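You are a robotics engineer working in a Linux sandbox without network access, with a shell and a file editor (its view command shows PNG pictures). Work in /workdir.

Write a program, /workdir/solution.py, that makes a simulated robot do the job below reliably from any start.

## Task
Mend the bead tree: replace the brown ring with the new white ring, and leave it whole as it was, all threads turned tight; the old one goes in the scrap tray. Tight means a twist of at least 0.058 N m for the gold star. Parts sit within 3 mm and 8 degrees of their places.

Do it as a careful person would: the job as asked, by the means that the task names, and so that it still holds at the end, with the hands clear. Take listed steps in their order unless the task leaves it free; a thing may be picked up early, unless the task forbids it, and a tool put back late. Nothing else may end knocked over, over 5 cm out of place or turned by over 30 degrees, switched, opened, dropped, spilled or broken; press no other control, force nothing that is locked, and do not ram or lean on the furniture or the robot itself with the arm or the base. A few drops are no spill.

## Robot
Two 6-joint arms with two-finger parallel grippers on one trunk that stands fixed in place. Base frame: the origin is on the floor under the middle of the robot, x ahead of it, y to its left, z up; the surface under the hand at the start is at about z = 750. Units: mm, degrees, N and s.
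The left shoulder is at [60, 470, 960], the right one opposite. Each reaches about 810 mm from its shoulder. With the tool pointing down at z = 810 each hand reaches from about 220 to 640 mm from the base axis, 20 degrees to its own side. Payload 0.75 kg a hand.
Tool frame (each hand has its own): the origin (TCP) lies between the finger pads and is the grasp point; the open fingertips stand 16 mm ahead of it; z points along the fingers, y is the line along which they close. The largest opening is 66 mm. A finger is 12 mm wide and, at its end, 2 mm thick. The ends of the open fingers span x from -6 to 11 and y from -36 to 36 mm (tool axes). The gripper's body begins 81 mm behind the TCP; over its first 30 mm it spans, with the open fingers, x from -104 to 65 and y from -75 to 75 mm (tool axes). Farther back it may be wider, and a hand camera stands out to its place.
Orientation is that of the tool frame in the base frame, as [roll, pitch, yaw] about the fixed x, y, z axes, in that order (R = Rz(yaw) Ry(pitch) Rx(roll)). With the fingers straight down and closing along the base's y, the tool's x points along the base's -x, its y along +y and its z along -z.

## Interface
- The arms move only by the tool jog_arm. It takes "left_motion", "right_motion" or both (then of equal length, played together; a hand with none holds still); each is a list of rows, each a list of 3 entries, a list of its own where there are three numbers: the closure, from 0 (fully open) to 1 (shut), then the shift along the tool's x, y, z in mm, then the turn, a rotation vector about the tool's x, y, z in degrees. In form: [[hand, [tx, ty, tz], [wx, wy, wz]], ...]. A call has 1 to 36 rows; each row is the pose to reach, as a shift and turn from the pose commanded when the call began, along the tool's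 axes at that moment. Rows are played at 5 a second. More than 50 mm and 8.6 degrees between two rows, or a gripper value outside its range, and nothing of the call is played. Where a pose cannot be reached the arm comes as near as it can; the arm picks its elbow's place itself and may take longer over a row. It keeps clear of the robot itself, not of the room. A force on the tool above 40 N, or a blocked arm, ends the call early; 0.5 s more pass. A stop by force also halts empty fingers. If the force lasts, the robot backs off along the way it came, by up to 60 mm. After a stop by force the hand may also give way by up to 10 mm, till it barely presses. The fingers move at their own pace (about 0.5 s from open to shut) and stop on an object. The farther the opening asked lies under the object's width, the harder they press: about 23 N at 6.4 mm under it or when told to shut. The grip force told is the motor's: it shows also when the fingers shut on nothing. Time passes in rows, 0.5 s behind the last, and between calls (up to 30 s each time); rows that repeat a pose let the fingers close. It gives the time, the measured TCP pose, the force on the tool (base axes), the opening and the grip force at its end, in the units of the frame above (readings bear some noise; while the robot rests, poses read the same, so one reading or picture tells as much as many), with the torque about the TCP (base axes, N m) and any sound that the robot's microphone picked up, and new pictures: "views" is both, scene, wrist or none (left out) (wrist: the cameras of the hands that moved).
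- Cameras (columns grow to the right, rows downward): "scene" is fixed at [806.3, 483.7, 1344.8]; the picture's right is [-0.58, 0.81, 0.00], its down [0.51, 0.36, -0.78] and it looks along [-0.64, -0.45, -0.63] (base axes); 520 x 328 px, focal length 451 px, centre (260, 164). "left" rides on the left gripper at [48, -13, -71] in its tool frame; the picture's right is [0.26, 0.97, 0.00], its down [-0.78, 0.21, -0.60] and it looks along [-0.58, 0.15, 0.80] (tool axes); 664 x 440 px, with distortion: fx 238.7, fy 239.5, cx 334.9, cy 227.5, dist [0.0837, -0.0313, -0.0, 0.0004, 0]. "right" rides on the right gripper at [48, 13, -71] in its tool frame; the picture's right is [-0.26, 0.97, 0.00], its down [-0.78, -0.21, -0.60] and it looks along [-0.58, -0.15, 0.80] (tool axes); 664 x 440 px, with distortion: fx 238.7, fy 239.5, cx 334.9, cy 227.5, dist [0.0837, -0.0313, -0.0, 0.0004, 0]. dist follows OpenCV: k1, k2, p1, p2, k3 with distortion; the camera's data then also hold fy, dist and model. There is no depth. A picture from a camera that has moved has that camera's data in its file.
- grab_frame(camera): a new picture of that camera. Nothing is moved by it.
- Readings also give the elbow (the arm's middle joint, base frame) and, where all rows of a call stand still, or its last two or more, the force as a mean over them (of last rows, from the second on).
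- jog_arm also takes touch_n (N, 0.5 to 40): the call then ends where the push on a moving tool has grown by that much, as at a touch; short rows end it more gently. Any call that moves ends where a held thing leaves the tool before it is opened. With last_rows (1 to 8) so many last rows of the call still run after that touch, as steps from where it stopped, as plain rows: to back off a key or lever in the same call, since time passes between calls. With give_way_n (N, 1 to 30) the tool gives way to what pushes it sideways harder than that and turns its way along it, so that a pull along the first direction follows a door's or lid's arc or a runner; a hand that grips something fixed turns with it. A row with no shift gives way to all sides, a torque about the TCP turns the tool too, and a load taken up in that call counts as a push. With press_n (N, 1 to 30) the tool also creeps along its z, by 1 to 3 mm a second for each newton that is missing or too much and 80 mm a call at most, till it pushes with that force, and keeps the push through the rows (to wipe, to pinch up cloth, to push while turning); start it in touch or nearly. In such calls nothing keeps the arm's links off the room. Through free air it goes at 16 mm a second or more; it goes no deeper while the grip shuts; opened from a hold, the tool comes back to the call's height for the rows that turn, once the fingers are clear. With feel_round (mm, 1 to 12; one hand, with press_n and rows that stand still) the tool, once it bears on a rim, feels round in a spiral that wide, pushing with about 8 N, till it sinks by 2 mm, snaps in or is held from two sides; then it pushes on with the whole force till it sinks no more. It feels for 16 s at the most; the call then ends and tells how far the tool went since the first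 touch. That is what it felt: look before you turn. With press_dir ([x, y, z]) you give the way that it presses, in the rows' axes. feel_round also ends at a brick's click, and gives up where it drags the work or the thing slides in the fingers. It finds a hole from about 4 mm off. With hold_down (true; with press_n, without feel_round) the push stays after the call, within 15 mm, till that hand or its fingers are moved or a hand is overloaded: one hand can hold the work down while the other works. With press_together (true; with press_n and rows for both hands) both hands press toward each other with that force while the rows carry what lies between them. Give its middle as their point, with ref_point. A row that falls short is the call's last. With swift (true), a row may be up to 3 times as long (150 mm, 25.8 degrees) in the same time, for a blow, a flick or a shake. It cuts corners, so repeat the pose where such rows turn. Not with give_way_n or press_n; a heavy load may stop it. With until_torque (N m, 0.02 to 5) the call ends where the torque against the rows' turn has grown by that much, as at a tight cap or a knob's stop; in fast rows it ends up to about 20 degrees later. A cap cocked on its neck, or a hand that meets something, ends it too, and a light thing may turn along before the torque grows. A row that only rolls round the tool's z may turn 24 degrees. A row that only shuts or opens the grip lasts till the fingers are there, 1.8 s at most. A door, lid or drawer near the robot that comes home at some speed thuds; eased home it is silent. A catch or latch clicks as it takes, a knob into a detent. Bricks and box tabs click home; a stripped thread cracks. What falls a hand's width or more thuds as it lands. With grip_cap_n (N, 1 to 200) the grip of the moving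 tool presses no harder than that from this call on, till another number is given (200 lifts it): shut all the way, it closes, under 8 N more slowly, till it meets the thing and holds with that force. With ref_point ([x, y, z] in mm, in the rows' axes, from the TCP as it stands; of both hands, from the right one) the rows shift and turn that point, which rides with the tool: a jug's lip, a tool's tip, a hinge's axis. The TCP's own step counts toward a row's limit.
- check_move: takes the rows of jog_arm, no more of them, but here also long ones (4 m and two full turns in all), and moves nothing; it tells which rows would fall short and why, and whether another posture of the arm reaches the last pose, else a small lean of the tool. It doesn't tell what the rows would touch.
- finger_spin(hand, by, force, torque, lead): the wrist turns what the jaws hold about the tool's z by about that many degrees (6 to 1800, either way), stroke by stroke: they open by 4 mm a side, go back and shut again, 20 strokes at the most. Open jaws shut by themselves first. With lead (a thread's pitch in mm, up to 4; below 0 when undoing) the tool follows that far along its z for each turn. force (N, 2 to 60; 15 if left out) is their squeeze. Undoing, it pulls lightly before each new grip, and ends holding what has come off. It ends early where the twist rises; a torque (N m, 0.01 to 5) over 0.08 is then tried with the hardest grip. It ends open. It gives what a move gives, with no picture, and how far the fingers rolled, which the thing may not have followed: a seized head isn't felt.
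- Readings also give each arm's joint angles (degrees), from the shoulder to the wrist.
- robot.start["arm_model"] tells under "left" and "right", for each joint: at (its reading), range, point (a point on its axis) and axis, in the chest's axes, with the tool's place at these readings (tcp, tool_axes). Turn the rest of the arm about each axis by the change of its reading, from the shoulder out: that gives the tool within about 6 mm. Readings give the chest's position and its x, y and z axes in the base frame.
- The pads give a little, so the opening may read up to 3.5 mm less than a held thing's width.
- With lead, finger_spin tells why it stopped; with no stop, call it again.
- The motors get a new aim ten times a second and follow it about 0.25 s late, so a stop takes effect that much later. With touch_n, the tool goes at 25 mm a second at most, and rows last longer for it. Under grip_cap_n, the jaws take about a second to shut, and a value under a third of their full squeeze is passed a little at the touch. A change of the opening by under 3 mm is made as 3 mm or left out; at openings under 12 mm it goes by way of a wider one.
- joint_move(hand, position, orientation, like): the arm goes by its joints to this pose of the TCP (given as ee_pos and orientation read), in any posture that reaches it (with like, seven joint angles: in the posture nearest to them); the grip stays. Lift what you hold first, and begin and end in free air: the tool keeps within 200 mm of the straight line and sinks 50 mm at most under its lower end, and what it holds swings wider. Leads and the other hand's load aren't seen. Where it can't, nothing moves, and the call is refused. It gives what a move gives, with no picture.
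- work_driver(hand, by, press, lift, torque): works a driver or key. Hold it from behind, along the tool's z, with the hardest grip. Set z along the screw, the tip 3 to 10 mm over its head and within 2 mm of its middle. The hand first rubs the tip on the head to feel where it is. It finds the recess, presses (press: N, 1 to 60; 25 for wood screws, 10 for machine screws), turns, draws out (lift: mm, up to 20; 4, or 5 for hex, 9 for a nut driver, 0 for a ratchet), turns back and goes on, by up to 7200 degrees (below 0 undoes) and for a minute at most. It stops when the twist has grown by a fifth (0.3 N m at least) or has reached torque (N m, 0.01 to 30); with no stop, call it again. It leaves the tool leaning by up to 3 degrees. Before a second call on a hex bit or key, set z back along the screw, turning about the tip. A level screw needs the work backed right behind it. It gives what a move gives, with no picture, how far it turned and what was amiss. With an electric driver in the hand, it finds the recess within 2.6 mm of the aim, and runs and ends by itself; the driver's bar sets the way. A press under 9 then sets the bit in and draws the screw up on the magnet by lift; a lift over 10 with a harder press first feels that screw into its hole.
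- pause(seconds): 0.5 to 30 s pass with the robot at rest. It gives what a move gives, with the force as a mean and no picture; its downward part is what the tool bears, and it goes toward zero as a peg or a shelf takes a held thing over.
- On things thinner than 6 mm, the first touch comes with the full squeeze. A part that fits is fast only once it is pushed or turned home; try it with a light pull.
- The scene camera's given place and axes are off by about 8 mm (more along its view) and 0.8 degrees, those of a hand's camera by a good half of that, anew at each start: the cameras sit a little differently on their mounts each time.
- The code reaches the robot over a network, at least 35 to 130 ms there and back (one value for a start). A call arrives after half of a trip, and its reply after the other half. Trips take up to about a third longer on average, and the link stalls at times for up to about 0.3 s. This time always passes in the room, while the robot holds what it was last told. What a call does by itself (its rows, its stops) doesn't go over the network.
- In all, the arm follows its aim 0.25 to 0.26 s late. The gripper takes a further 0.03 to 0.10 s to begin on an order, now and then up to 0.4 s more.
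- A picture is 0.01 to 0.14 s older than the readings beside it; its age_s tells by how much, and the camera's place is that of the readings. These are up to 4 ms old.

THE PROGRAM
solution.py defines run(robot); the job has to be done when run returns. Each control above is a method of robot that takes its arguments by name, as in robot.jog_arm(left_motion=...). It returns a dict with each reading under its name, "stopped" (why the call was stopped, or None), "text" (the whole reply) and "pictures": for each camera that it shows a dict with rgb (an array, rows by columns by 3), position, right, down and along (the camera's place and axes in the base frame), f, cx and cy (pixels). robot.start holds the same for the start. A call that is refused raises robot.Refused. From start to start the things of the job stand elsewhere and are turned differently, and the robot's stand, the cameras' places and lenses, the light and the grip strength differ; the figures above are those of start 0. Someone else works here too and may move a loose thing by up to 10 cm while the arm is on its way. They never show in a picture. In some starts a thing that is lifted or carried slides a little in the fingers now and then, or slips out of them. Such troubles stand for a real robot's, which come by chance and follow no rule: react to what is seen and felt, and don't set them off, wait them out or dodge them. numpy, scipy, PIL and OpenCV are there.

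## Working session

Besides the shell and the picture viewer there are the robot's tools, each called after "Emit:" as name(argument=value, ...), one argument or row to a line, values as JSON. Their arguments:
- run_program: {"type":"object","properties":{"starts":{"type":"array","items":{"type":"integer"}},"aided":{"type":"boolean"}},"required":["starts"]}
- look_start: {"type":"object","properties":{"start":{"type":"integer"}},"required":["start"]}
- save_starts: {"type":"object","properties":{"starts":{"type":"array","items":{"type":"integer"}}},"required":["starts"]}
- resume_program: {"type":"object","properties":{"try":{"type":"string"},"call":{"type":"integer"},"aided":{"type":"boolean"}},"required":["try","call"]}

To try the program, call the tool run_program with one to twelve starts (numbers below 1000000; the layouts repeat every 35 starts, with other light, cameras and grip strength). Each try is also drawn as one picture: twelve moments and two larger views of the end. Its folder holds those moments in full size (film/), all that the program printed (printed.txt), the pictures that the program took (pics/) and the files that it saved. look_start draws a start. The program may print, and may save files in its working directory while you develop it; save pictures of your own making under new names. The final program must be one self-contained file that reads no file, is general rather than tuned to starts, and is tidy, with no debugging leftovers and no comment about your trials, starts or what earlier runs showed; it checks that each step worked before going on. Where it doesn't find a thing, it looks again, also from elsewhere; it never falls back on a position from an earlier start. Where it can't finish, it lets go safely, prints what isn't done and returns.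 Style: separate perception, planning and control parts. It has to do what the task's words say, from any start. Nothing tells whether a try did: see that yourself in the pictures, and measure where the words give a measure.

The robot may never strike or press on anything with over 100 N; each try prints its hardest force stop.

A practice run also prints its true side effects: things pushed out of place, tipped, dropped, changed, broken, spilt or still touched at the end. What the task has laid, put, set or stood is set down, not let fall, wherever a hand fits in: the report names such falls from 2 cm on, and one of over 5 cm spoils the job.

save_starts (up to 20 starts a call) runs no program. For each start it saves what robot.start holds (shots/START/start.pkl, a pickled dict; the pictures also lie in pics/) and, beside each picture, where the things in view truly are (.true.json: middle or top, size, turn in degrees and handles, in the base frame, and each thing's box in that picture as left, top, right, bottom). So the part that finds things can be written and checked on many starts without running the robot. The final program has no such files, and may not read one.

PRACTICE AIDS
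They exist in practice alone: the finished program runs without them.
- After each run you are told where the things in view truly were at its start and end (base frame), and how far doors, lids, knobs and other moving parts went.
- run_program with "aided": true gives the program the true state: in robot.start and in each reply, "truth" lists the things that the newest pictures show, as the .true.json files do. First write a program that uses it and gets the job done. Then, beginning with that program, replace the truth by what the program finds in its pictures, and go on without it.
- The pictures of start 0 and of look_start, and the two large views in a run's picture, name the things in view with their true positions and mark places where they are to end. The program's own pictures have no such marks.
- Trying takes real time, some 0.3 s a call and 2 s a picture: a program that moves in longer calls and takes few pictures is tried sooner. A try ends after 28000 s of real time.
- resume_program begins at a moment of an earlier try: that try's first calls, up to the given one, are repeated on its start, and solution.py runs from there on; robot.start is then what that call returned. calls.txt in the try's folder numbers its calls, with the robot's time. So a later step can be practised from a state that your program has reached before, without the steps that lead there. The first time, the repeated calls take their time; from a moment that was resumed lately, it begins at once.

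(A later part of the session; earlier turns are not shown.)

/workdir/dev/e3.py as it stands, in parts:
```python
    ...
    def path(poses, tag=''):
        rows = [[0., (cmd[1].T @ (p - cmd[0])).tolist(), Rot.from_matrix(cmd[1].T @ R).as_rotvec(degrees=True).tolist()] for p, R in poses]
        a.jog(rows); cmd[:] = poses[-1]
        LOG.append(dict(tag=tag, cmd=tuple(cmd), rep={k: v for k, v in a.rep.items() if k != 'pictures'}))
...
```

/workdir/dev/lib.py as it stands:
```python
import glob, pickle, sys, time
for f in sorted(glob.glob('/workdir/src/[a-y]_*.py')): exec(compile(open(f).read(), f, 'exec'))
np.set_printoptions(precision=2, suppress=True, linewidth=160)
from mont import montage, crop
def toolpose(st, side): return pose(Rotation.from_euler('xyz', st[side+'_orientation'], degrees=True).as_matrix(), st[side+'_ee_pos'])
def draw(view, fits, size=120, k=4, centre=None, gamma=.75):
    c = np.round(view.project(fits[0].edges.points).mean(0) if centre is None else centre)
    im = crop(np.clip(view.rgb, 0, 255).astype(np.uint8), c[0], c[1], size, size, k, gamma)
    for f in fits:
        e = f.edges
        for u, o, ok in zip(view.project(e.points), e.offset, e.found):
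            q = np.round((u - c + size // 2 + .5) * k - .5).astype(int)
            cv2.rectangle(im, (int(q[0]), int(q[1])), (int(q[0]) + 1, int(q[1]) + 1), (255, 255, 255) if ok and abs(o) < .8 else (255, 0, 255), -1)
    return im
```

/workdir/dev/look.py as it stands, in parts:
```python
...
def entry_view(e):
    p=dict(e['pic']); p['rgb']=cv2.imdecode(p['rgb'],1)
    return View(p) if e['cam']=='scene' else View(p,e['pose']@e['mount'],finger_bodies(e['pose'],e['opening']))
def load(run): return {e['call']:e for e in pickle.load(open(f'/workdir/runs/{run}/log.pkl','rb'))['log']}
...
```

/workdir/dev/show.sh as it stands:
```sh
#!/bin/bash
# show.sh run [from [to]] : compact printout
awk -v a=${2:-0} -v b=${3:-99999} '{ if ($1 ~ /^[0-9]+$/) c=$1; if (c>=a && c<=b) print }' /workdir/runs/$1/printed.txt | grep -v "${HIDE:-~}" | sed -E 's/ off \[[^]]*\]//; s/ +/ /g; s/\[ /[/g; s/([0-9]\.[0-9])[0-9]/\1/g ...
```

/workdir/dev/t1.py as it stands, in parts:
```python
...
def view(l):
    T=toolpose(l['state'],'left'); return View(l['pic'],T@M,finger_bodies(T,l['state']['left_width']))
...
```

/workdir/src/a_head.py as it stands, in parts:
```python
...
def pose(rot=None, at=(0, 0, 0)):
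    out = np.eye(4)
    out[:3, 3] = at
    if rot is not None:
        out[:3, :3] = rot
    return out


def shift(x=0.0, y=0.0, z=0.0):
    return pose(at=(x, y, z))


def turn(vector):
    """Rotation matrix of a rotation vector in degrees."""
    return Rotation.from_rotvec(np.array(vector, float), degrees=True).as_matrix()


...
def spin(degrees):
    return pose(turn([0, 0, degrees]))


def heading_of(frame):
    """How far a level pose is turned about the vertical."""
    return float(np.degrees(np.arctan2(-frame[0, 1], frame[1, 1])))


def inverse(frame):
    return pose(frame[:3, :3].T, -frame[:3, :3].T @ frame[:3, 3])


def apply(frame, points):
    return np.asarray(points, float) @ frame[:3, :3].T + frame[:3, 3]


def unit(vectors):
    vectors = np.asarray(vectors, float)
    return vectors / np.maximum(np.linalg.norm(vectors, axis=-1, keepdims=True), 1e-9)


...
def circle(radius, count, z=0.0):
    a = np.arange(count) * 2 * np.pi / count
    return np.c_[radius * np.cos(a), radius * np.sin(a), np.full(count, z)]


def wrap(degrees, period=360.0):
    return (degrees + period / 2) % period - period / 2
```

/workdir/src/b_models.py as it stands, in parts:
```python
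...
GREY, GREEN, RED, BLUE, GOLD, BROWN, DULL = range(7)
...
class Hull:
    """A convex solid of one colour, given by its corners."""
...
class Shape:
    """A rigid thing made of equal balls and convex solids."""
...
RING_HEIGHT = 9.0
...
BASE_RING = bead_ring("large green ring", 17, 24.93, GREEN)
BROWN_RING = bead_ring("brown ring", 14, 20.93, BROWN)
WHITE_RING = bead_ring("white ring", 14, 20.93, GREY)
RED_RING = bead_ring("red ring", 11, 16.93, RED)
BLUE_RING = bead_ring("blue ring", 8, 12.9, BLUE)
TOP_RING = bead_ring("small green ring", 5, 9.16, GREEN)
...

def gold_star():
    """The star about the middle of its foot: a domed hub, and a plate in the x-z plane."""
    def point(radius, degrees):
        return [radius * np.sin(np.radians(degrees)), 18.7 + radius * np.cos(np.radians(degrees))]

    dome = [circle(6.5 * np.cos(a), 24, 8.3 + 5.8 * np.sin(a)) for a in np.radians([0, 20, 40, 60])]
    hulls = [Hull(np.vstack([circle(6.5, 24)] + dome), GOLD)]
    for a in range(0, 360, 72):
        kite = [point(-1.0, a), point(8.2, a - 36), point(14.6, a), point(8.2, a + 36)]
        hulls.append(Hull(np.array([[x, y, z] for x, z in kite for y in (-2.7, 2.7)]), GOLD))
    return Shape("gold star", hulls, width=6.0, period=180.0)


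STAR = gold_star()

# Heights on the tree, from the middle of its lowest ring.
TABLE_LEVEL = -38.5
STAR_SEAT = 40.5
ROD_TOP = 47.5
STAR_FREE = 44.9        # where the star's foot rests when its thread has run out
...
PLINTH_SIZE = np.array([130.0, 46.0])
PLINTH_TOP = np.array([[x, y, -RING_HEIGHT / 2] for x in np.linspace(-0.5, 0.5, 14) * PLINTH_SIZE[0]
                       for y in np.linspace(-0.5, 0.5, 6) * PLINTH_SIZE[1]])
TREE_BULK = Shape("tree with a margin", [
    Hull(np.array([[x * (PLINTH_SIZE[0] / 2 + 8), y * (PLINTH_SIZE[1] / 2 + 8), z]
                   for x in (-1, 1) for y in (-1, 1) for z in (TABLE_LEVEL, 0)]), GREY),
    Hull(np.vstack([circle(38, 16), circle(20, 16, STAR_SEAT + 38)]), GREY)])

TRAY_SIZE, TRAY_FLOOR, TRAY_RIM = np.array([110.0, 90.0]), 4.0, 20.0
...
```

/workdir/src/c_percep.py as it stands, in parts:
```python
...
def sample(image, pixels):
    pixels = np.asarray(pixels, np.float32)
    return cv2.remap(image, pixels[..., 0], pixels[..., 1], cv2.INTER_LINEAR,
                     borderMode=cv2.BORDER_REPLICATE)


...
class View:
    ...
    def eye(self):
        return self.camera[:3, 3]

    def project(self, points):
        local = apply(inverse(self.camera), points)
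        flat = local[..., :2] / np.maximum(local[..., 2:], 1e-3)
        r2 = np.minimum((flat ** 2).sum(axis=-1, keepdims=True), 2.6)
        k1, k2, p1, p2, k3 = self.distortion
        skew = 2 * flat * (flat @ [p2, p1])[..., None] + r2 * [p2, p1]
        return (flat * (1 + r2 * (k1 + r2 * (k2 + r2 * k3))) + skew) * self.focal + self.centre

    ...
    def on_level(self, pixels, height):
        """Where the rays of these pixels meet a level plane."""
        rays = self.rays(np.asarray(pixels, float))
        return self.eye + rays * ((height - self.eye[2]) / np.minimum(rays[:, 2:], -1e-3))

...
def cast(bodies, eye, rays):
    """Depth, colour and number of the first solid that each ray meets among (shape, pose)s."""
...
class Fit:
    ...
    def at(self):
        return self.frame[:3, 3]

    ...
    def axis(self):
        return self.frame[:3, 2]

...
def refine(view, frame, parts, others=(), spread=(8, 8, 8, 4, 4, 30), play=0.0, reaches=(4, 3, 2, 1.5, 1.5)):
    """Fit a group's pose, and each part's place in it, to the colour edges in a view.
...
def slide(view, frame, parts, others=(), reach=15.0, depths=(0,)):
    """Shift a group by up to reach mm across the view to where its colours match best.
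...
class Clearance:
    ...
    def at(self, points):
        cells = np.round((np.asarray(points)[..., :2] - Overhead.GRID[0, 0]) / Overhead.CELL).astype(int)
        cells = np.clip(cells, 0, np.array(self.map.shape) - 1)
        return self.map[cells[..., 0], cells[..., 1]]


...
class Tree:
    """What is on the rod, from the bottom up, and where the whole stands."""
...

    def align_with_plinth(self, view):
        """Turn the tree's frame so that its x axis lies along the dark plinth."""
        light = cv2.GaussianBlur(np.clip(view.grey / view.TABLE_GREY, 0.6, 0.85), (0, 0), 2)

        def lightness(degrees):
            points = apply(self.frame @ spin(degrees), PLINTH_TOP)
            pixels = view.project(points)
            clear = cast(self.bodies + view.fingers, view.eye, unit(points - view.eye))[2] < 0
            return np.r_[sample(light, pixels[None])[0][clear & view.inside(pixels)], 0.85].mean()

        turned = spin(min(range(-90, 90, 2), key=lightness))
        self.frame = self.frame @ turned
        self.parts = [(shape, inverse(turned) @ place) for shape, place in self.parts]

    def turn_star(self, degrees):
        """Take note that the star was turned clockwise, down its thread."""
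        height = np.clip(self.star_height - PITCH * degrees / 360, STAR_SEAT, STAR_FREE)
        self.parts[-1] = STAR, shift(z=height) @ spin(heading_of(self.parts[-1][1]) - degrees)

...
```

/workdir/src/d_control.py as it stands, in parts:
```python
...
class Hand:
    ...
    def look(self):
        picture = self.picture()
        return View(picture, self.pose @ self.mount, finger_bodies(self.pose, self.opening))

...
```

View /workdir/pics/m.png

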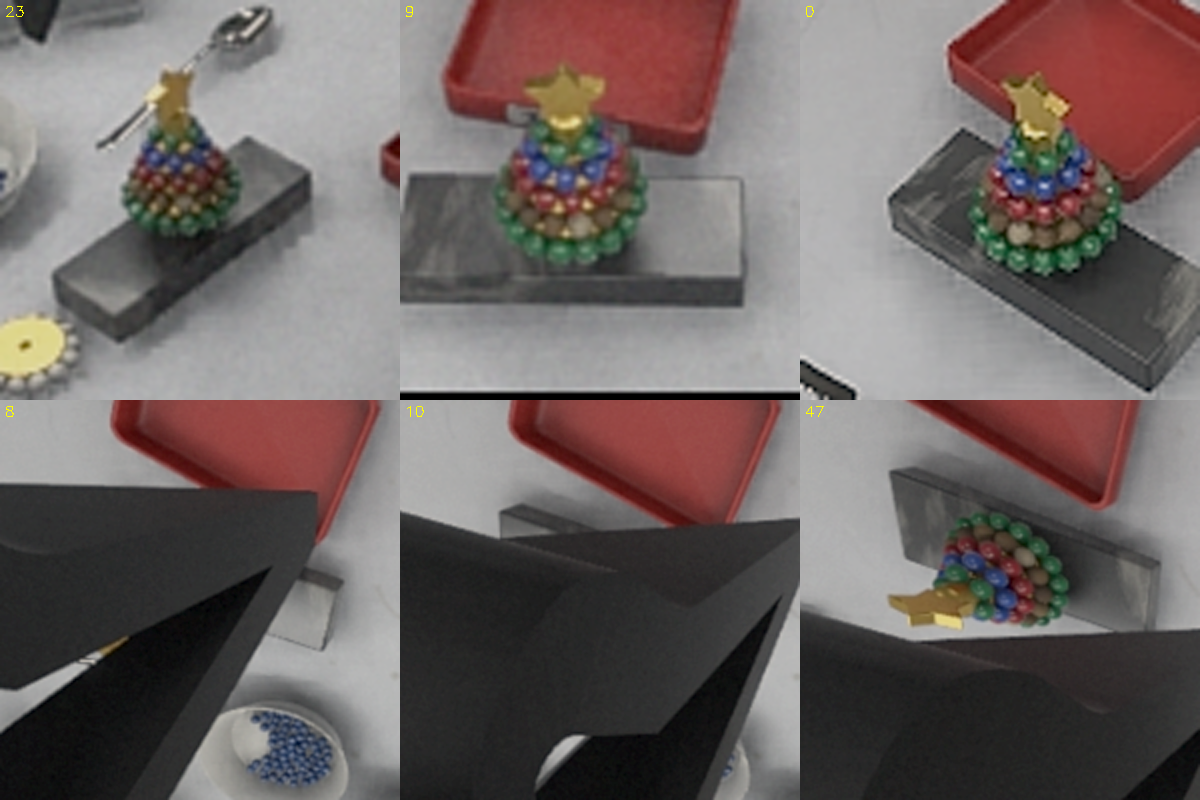

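```bash
cd /workdir; HIDE=xx W=200 dev/show.sh 031_start34 17 34 | head -24; cat dev/mq.py; python3 dev/mq.py 031_start34 22 31; grep -n -B3 -A1 "not where it was" runs/031_start0/printed.txt runs/031_start15/printed.txt | cut -c1-200 | head -20
```

```text
 17 31 ~ survey 0.7 [440.9 -32.6 786.5] [0.1 0.1] 0.8 0.8 0.7 0.7 0.8 0.8
 17 31 ~survey True [441.1 -32.4 786.6 ] lean [-2.1 0.1 -0. ] plinth [440, -30, 793] y-90 t0
 17 31 slide_tree
 19 35 ~ survey 0.7 [441.4 -32.2 786.4] [-0.3 0.0] 0.7 0.7 0.7 0.7 0.7 0.8
 19 35 ~survey True [440.9 -32.1 786.3] lean [-1.8 0.3 0. ] plinth [440, -30, 793] y-90 t0
 21 39 plinth heading 76
 23 44 ~ survey 0.7 [440.7 -32.3 786.2] [0.2 0. ] 0.8 0.8 0.6 0.7 0.8 0.7
 23 44 ~survey True [441.1 -32.3 786.3] lean [-2.0 0.1 -0. ] plinth [440, -30, 793] y-90 t0
 26 48 ~ track 0.7 [441.1 -31.7 786.1] [-0. -0.] 0.7 0.7 0.7 0.7 0.8 0.7
 26 48 ~track [441.1 -31.7 786.1] 
 29 53 ~ track 0.7 [441.3 -31.3 786.6] [-0. 0.] 0.8 0.6 0.8 0.8 0.7 0.8
 29 53 ~track [441.3 -31.3 786.6] 
Trying again: row 1 steps farther than a row can; nothing moved
 29 53 recover
Trying again: row 1 steps farther than a row can; nothing moved
 29 53 recover
Trying again: row 1 steps farther than a row can; nothing moved
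 29 53 recover
Trying again: row 1 steps farther than a row can; nothing moved
 29 53 recover
Trying again: row 1 steps farther than a row can; nothing moved
 29 53 recover
Trying again: row 1 steps farther than a row can; nothing moved
 29 53 recover
import pickle,sys,numpy as np
np.set_printoptions(precision=1, suppress=True, linewidth=200)
L=pickle.load(open(f'/workdir/runs/{sys.argv[1]}/log.pkl','rb'))
a,b=int(sys.argv[2]),int(sys.argv[3])
for m in L['moves']:
    if a<=m['call']<=b: print(m['call'],m['tag'].split('/')[-1][:9],m['pos'],np.array(m['q'])[[0,1,3,4,5,6]],'w',m['w'],'f',np.round(m['f']).astype(int))
22 slide_tre [426.0, -31.0, 895.7] [49.5 48.5 45.1  1.9 84.2 49.3] w 66.1 f [-4 -5  2]
23 slide_tre [426.0, -30.9, 895.5] [49.5 48.5 45.1  1.9 84.2 49.3] w 66.1 f [-4 -5  2]
24 slide_tre [425.1, -31.7, 893.1] [49.5 48.8 45.   1.9 84.4 49.3] w 39.9 f [-13 -16  -2]
25 slide_tre [440.9, -32.4, 875.2] [48.2 51.4 43.6  2.3 82.3 47.8] w 39.9 f [-14 -16  -1]
26 track_tre [441.1, -32.3, 875.3] [48.2 51.4 43.5  2.3 82.2 47.8] w 39.9 f [-14 -15  -1]
27 slide_tre [441.9, -31.7, 864.4] [48.2 52.1 44.3  2.1 80.8 47.8] w 39.9 f [-1 -1  3]
28 take_star [439.8, -33.5, 860.1] [ 48.3  52.3  44.7   2.   81.  -39. ] w 39.9 f [-13 -16  -1]
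29 track_tre [439.8, -33.3, 860.2] [ 48.3  52.3  44.7   2.   81.  -39. ] w 39.9 f [-13 -15  -1]
runs/031_start0/printed.txt-264- 462  748      ~ fit_loose small green ring 0.87 [392.59 233.58 736.51] [-0.19  0.06] 
runs/031_start0/printed.txt-265- 462  748   lift_from_table:small green ring
runs/031_start0/printed.txt-266- 466  756      ~ fit_loose small green ring 0.00 [378.57 217.34 739.39] [0. 0.] 
runs/031_start0/printed.txt:267:Trying again: the small green ring is not where it was
runs/031_start0/printed.txt-268- 466  756  recover
--
runs/031_start15/printed.txt-159- 332  564      ~ fit_loose white ring 0.73 [378.49 308.7  741.8 ] [-0.68 10.58] 
runs/031_start15/printed.txt-160- 332  564   lift_from_table:white ring
runs/031_start15/printed.txt-161- 336  571      ~ fit_loose white ring 0.00 [340.92 119.97 744.8 ] [0. 0.] 
runs/031_start15/printed.txt:162:Trying again: the white ring is not where it was
runs/031_start15/printed.txt-163- 336  571  recover
```

```bash
cd /workdir; python3 - <<'E'
import sys; sys.path.insert(0,'/workdir/dev')
exec(open('/workdir/dev/look.py').read())
L=load('031_start34')
for c in (23,26,29): print(c,np.array(L[c]['state']['lead']))
for r,cs in (('15',(332,336,339,342)),('0',(462,466,469,472))):
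    L=load('031_start'+r)
    for c,e in L.items():
        if cs[0]-20<=c<=cs[-1]+3: print(r,c,e['tag'][-30:],[(t['name'][:9],t['centre']) for t in e['truth'] if t['name'] in ('white ring','small green bead ring')])
E
sed -n 27,31p runs/031_start34/calls.txt | cut -c1-400
```

```text
23 [ 0.19  0.79 -0.18  0.07  0.15  0.17]
26 [-0.21  0.5   0.03  0.05 -0.19 -0.13]
29 [  0.15   0.46  -0.09   0.06  -0.25 174.56]
15 325 scrap/lay [('white rin', [371.0, 129.0, 754.0]), ('small gre', [431.0, 253.0, 754.0])]
15 329 put_on:white ring [('white rin', [371.0, 129.0, 754.0]), ('small gre', [431.0, 253.0, 754.0])]
15 332 ite ring/find_loose:white ring [('white rin', [371.0, 129.0, 754.0]), ('small gre', [431.0, 253.0, 754.0])]
15 336 ing/lift_from_table:white ring [('white rin', [318.0, 171.0, 754.0]), ('small gre', [431.0, 253.0, 754.0])]
15 342 put_on:white ring [('white rin', [318.0, 171.0, 754.0]), ('small gre', [431.0, 253.0, 754.0])]
15 345 ite ring/find_loose:white ring [('white rin', [318.0, 171.0, 754.0]), ('small gre', [431.0, 253.0, 754.0])]
0 442 blue ring/thread_on/track_tree [('white rin', [483.0, 176.0, 798.0]), ('small gre', [394.0, 231.0, 754.0])]
0 444 put_on:blue ring/track_tree [('white rin', [483.0, 176.0, 797.0]), ('small gre', [394.0, 231.0, 754.0])]
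0 452 put_on:blue ring/track_tree [('white rin', [483.0, 175.0, 797.0]), ('small gre', [394.0, 231.0, 754.0])]
0 457 t_on:blue ring/look_for_astray [('white rin', [483.0, 175.0, 797.0]), ('small gre', [394.0, 231.0, 754.0])]
0 459 put_on:small green ring [('white rin', [483.0, 175.0, 797.0]), ('small gre', [394.0, 231.0, 754.0])]
0 462 ng/find_loose:small green ring [('white rin', [483.0, 175.0, 797.0]), ('small gre', [394.0, 231.0, 754.0])]
0 466 ft_from_table:small green ring [('white rin', [483.0, 175.0, 797.0]), ('small gre', [323.0, 246.0, 754.0])]
0 472 put_on:small green ring [('white rin', [483.0, 175.0, 797.0]), ('small gre', [323.0, 246.0, 754.0])]
0 475 ng/find_loose:small green ring [('white rin', [483.0, 175.0, 797.0]), ('small gre', [323.0, 246.0, 754.0])]
27 50.3 s jog_arm
28 52.0 s jog_arm
29 53.2 s jog_arm
```

```bash
cd /workdir; cat > dev/t_star2.py <<'E'
import sys; sys.path.insert(0,'/workdir/dev')
exec(open('/workdir/dev/look.py').read())
import os
def star(R=14.6,r=8.2,h=18.7,t=2.7,hub=6.5):
    def point(radius, degrees): return [radius * np.sin(np.radians(degrees)), h + radius * np.cos(np.radians(degrees))]
    dome = [circle(hub * np.cos(a), 24, 8.3 + 5.8 * np.sin(a)) for a in np.radians([0, 20, 40, 60])]
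    hulls = [Hull(np.vstack([circle(hub, 24)] + dome), GOLD)]
    for a in range(0, 360, 72):
        kite = [point(-1.0, a), point(r, a - 36), point(R, a), point(r, a + 36)]
        hulls.append(Hull(np.array([[x, y, z] for x, z in kite for y in (-t, t)]), GOLD))
    return Shape("gold star", hulls, width=6.0, period=180.0)
E=[]
for f in sorted(glob.glob('runs/0[23]*/log.pkl')):
    run=f.split('/')[1]
    if run=='031_start15': continue
    try: L=load(run)
    except Exception: continue
    for c,e in L.items():
        s=e['state']
        if s['load'] and s['load'][0]=='gold star' and e['cam']!='scene' and (e['tag'].endswith('set_down') or e['tag'].endswith('lift_from_table:gold star')): E.append((run,c,e,entry_view(e)))
print(len(E))
for kw in [{},dict(R=14.8),dict(R=15.0),dict(t=2.9),dict(t=2.5),dict(hub=6.7),dict(R=14.8,hub=6.7),dict(R=14.8,t=2.85)]:
    S=star(**kw); out=[]
    for run,c,e,v in E:
        held=np.array(e['state']['load'][1])
        f=refine(v,e['pose']@held,[(S,np.eye(4))],(),(3,1,3,0.1,4,0.1),reaches=(4,3,2,1.5,1.5))
        h=inverse(e['pose'])@f.frame
        out.append([*(h[:3,3]-held[:3,3]),np.degrees(h[0,2]-held[0,2]),f.match,np.std(f.edges.offset[f.edges.found&(abs(f.edges.offset)<1)])])
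    out=np.array(out); print(kw,'med',np.median(out,0),'sd',out.std(0))
E
python3 dev/t_star2.py
```

```text
15
{} med [-0.07  0.04 -0.53  0.62  0.88  0.38] sd [0.5  0.36 1.11 0.97 0.11 0.04]
{'R': 14.8} med [-0.36  0.15  0.36  0.16  0.91  0.37] sd [0.51 0.37 1.17 0.84 0.12 0.04]
{'R': 15.0} med [-0.51  0.23  1.03  0.01  0.85  0.39] sd [0.47 0.39 1.16 0.97 0.12 0.05]
{'t': 2.9} med [-0.33 -0.06 -0.36  1.1   0.87  0.37] sd [0.55 0.35 1.15 0.97 0.11 0.03]
{'t': 2.5} med [ 0.16  0.14 -0.85  0.65  0.79  0.39] sd [0.61 0.38 1.25 1.04 0.1  0.05]
{'hub': 6.7} med [-0.59  0.14  0.2   1.25  0.83  0.38] sd [0.53 0.38 1.11 0.91 0.11 0.04]
{'R': 14.8, 'hub': 6.7} med [-0.74  0.23  0.66  1.01  0.89  0.39] sd [0.54 0.36 1.14 0.9  0.11 0.04]
{'R': 14.8, 't': 2.85} med [-0.52  0.09  0.45  0.34  0.89  0.38] sd [0.51 0.37 1.19 0.91 0.11 0.05]
```

```bash
cd /workdir; cp -r src dev/src_v3; python3 - <<'E'
import re
def sub(path, old, new, count=1):
    s=open(path).read(); assert s.count(old)>=1, (path, old[:60]); assert count!=1 or s.count(old)==1,(path,old[:60],s.count(old))
    open(path,'w').write(s.replace(old,new))
B='src/b_models.py'
sub(B,'''def gold_star():
    """The star about the middle of its foot: a domed hub, and a plate in the x-z plane."""
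    def point(radius, degrees):
        return [radius * np.sin(np.radians(degrees)), 18.7 + radius * np.cos(np.radians(degrees))]

    dome = [circle(6.5 * np.cos(a), 24, 8.3 + 5.8 * np.sin(a)) for a in np.radians([0, 20, 40, 60])]
    hulls = [Hull(np.vstack([circle(6.5, 24)] + dome), GOLD)]
    for a in range(0, 360, 72):
        kite = [point(-1.0, a), point(8.2, a - 36), point(14.6, a), point(8.2, a + 36)]
        hulls.append(Hull(np.array([[x, y, z] for x, z in kite for y in (-2.7, 2.7)]), GOLD))
    return Shape("gold star", hulls, width=6.0, period=180.0)


STAR = gold_star()
''','''def gold_star(frame, width, period):
    """The star with the middle of its foot in a frame: a domed hub, and a plate in the x-z plane."""
    def point(radius, degrees):
        return [radius * np.sin(np.radians(degrees)), 18.7 + radius * np.cos(np.radians(degrees))]

    dome = [circle(6.5 * np.cos(a), 24, 8.3 + 5.8 * np.sin(a)) for a in np.radians([0, 20, 40, 60])]
    solids = [np.vstack([circle(6.5, 24)] + dome)]
    for a in range(0, 360, 72):
        kite = [point(-1.0, a), point(8.2, a - 36), point(14.7, a), point(8.2, a + 36)]
        solids.append([[x, y, z] for x, z in kite for y in (-2.7, 2.7)])
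    return Shape("gold star", [Hull(apply(frame, solid), GOLD) for solid in solids], width=width, period=period)


SIDE_POINTS = 23.2      # height of the star's two side points over its foot
STAR = gold_star(np.eye(4), 6.0, 180.0)
# On its face, with its top along x; it is then gripped like a ring, by the side points on the y axis.
FALLEN_STAR = gold_star(pose(turn([0, 98.7, 0])) @ spin(90) @ shift(z=-SIDE_POINTS), 28.0, 360.0)
''')
sub(B,'''TABLE_LEVEL = -38.5
''','''TABLE_LEVEL = -38.5
PLINTH_LEVEL = -22.5
''')
sub(B,'''PLINTH_TOP = np.array([[x, y, -RING_HEIGHT / 2] for x in np.linspace(-0.5, 0.5, 14) * PLINTH_SIZE[0]
                       for y in np.linspace(-0.5, 0.5, 6) * PLINTH_SIZE[1]])
TREE_BULK = Shape("tree with a margin", [
    Hull(np.array([[x * (PLINTH_SIZE[0] / 2 + 8), y * (PLINTH_SIZE[1] / 2 + 8), z]
                   for x in (-1, 1) for y in (-1, 1) for z in (TABLE_LEVEL, 0)]), GREY),
    Hull(np.vstack([circle(38, 16), circle(20, 16, STAR_SEAT + 38)]), GREY)])
''','''PLINTH_TOP = np.array([[[x, y, PLINTH_LEVEL] for x in np.linspace(-0.5, 0.5, 32) * PLINTH_SIZE[0]]
                       for y in np.linspace(-0.5, 0.5, 6) * PLINTH_SIZE[1]])
TREE_BULK = Shape("tree with a margin", [
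    Hull(np.array([[x * (PLINTH_SIZE[0] / 2 + 6), y * (PLINTH_SIZE[1] / 2 + 6), z]
                   for x in (-1, 1) for y in (-1, 1) for z in (TABLE_LEVEL, PLINTH_LEVEL)]), GREY),
    Hull(np.vstack([circle(36, 16, -4), circle(20, 16, STAR_SEAT + 36)]), GREY)])
''')
C='src/c_percep.py'
s=open(C).read(); a=s.index('    def align_with_plinth'); b=s.index('    def turn_star')
s=s[:a]+'''    def plinth_in(self, view):
        """The tree's pose as a distant view shows it, with x along the plinth's straight long edges."""
        frame, _ = slide(view, self.frame, self.model)
        level = shift(*view.on_level(view.project(frame[:3, 3]), self.at[2])[0])
        hiding = [(TREE_CONE, level)] + view.fingers
        shade = np.log(view.grey + 10)

        def sharpness(degrees):
            total = 0.0
            for edge in PLINTH_TOP[[0, -1]]:
                points = apply(level @ spin(degrees), edge[:, None] + np.arange(-6, 7)[:, None] * [0, 1, 0])
                clear = cast(hiding, view.eye, unit(points[:, 6] - view.eye))[2] < 0
                steps = np.clip(np.diff(sample(shade, view.project(points)), axis=1), -0.1, 0.1)
                total += abs(steps[clear].sum(axis=0)).max()
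            return total

        return level @ spin(max(np.arange(-90, 90, 1.5), key=sharpness))

'''+s[b:]
open(C,'w').write(s)
sub(B,'''TREE_BULK = Shape("tree with a margin", [
    Hull(np.array([[x * (PLINTH_SIZE[0] / 2 + 6), y * (PLINTH_SIZE[1] / 2 + 6), z]
                   for x in (-1, 1) for y in (-1, 1) for z in (TABLE_LEVEL, PLINTH_LEVEL)]), GREY),
    Hull(np.vstack([circle(36, 16, -4), circle(20, 16, STAR_SEAT + 36)]), GREY)])
''','''PLINTH_BULK = Shape("plinth with a margin", [
    Hull(np.array([[x * (PLINTH_SIZE[0] / 2 + 6), y * (PLINTH_SIZE[1] / 2 + 6), z]
                   for x in (-1, 1) for y in (-1, 1) for z in (TABLE_LEVEL, PLINTH_LEVEL)]), GREY)])
TREE_CONE = Shape("tree with a margin", [Hull(np.vstack([circle(36, 16, -4), circle(20, 16, STAR_SEAT + 36)]), GREY)])
''')
E
cat > dev/t_plinth.py <<'E'
import sys; sys.path.insert(0,'/workdir/dev')
exec(open('/workdir/dev/look.py').read())
SH={x.name:x for x in (BASE_RING,BROWN_RING,WHITE_RING,RED_RING,BLUE_RING,TOP_RING,STAR)}
def tree_of(s):
    t=Tree(); t.frame=np.array(s['frame']); t.parts=[(SH[k],np.array(p)) for k,p in s['parts']]; return t
if __name__=='__main__':
  out=[]
  for f in sorted(glob.glob('runs/0[23]*/log.pkl')):
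    run=f.split('/')[1]
    try: L=load(run)
    except Exception: continue
    for c,e in L.items():
        if e['cam']=='scene' or e['pose'][2,3]<960 or not e['truth'] or 'mount' not in e['state']: continue
        t=tree_of(e['state']); 
        if not(e['tag'].endswith('room_round_tree') or e['tag'].endswith('find_tree')): continue
        tr=[x for x in e['truth'] if x['name']=='black marble plinth']
        if not tr: continue
        v=entry_view(e); t0=time.time(); F=t.plinth_in(v)
        print(run,c,'%.1f'%wrap(heading_of(F)-tr[0]['yaw'],180),F[:2,3]-t.at[:2],'%.1fs'%(time.time()-t0),end=' | ')
E
python3 dev/t_plinth.py
```

```text
020_start11 13 -1.5 [-1.74 -5.61] 0.1s | 020_start15 13 -10.5 [-8.79  5.98] 0.1s | 020_start15 384 -4.0 [13.45  8.67] 0.1s | 020_start15 386 75.0 [ 15.83 -12.41] 0.1s | 020_start15 388 -80.0 [ 7.52 -7.32] 0.1s | 020_start15 392 29.5 [ -8.44 -10.63] 0.1s | 020_start15 394 -25.0 [ 20.96 -11.57] 0.1s | 020_start15 396 -84.5 [-11.88 -11.06] 0.1s | 020_start15 398 42.0 [  9.12 -12.98] 0.1s | 020_start15 400 22.0 [-0. -0.] 0.1s | 020_start15 402 -3.0 [9.96 7.07] 0.1s | 020_start15 404 6.5 [-12.4  -14.74] 0.1s | 020_start15 406 42.0 [  5.26 -13.85] 0.1s | 024_start1 13 0.0 [8.47 0.07] 0.1s | 028_start1 13 0.0 [ 7.58 -0.17] 0.1s | 028_start15 13 -10.5 [-7.4   4.21] 0.1s | 028_start15 24 -4.5 [-4.98 -0.7 ] 0.1s | 030_start1 13 0.0 [8.52 0.06] 0.1s | 030_start3 13 0.0 [ 0.26 -0.97] 0.1s | 031_start0 13 0.0 [ -2.79 -11.24] 0.1s | 031_start11 13 -1.5 [-1.77 -5.62] 0.1s | 031_start11 21 0.0 [0. 0.] 0.1s | 031_start15 13 -10.5 [-7.66  5.2 ] 0.1s | 031_start15 22 -4.5 [-5.01 -0.73] 0.1s | 031_start2 13 1.5 [-17.68  12.09] 0.1s | 031_start2 22 1.5 [0.46 2.1 ] 0.1s | 031_start2 728 1.0 [-1.73 -0.46] 0.1s | 031_start23 13 -3.0 [13.3   3.33] 0.1s | 031_start23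 22 -1.5 [-2.44 -2.3 ] 0.1s | 031_start34 13 -1.5 [-12.73   4.07] 0.1s | 031_start34 21 -1.5 [-0.28 -1.04] 0.1s | 031_start4 13 -3.0 [ -4.35 -12.52] 0.1s | 031_start9 13 -10.5 [10.84 15.27] 0.1s | 031_start9 22 -3.0 [-1.45 -2.26] 0.1s | 031_start9 777 -2.5 [-1.92 -0.33] 0.1s | 
```

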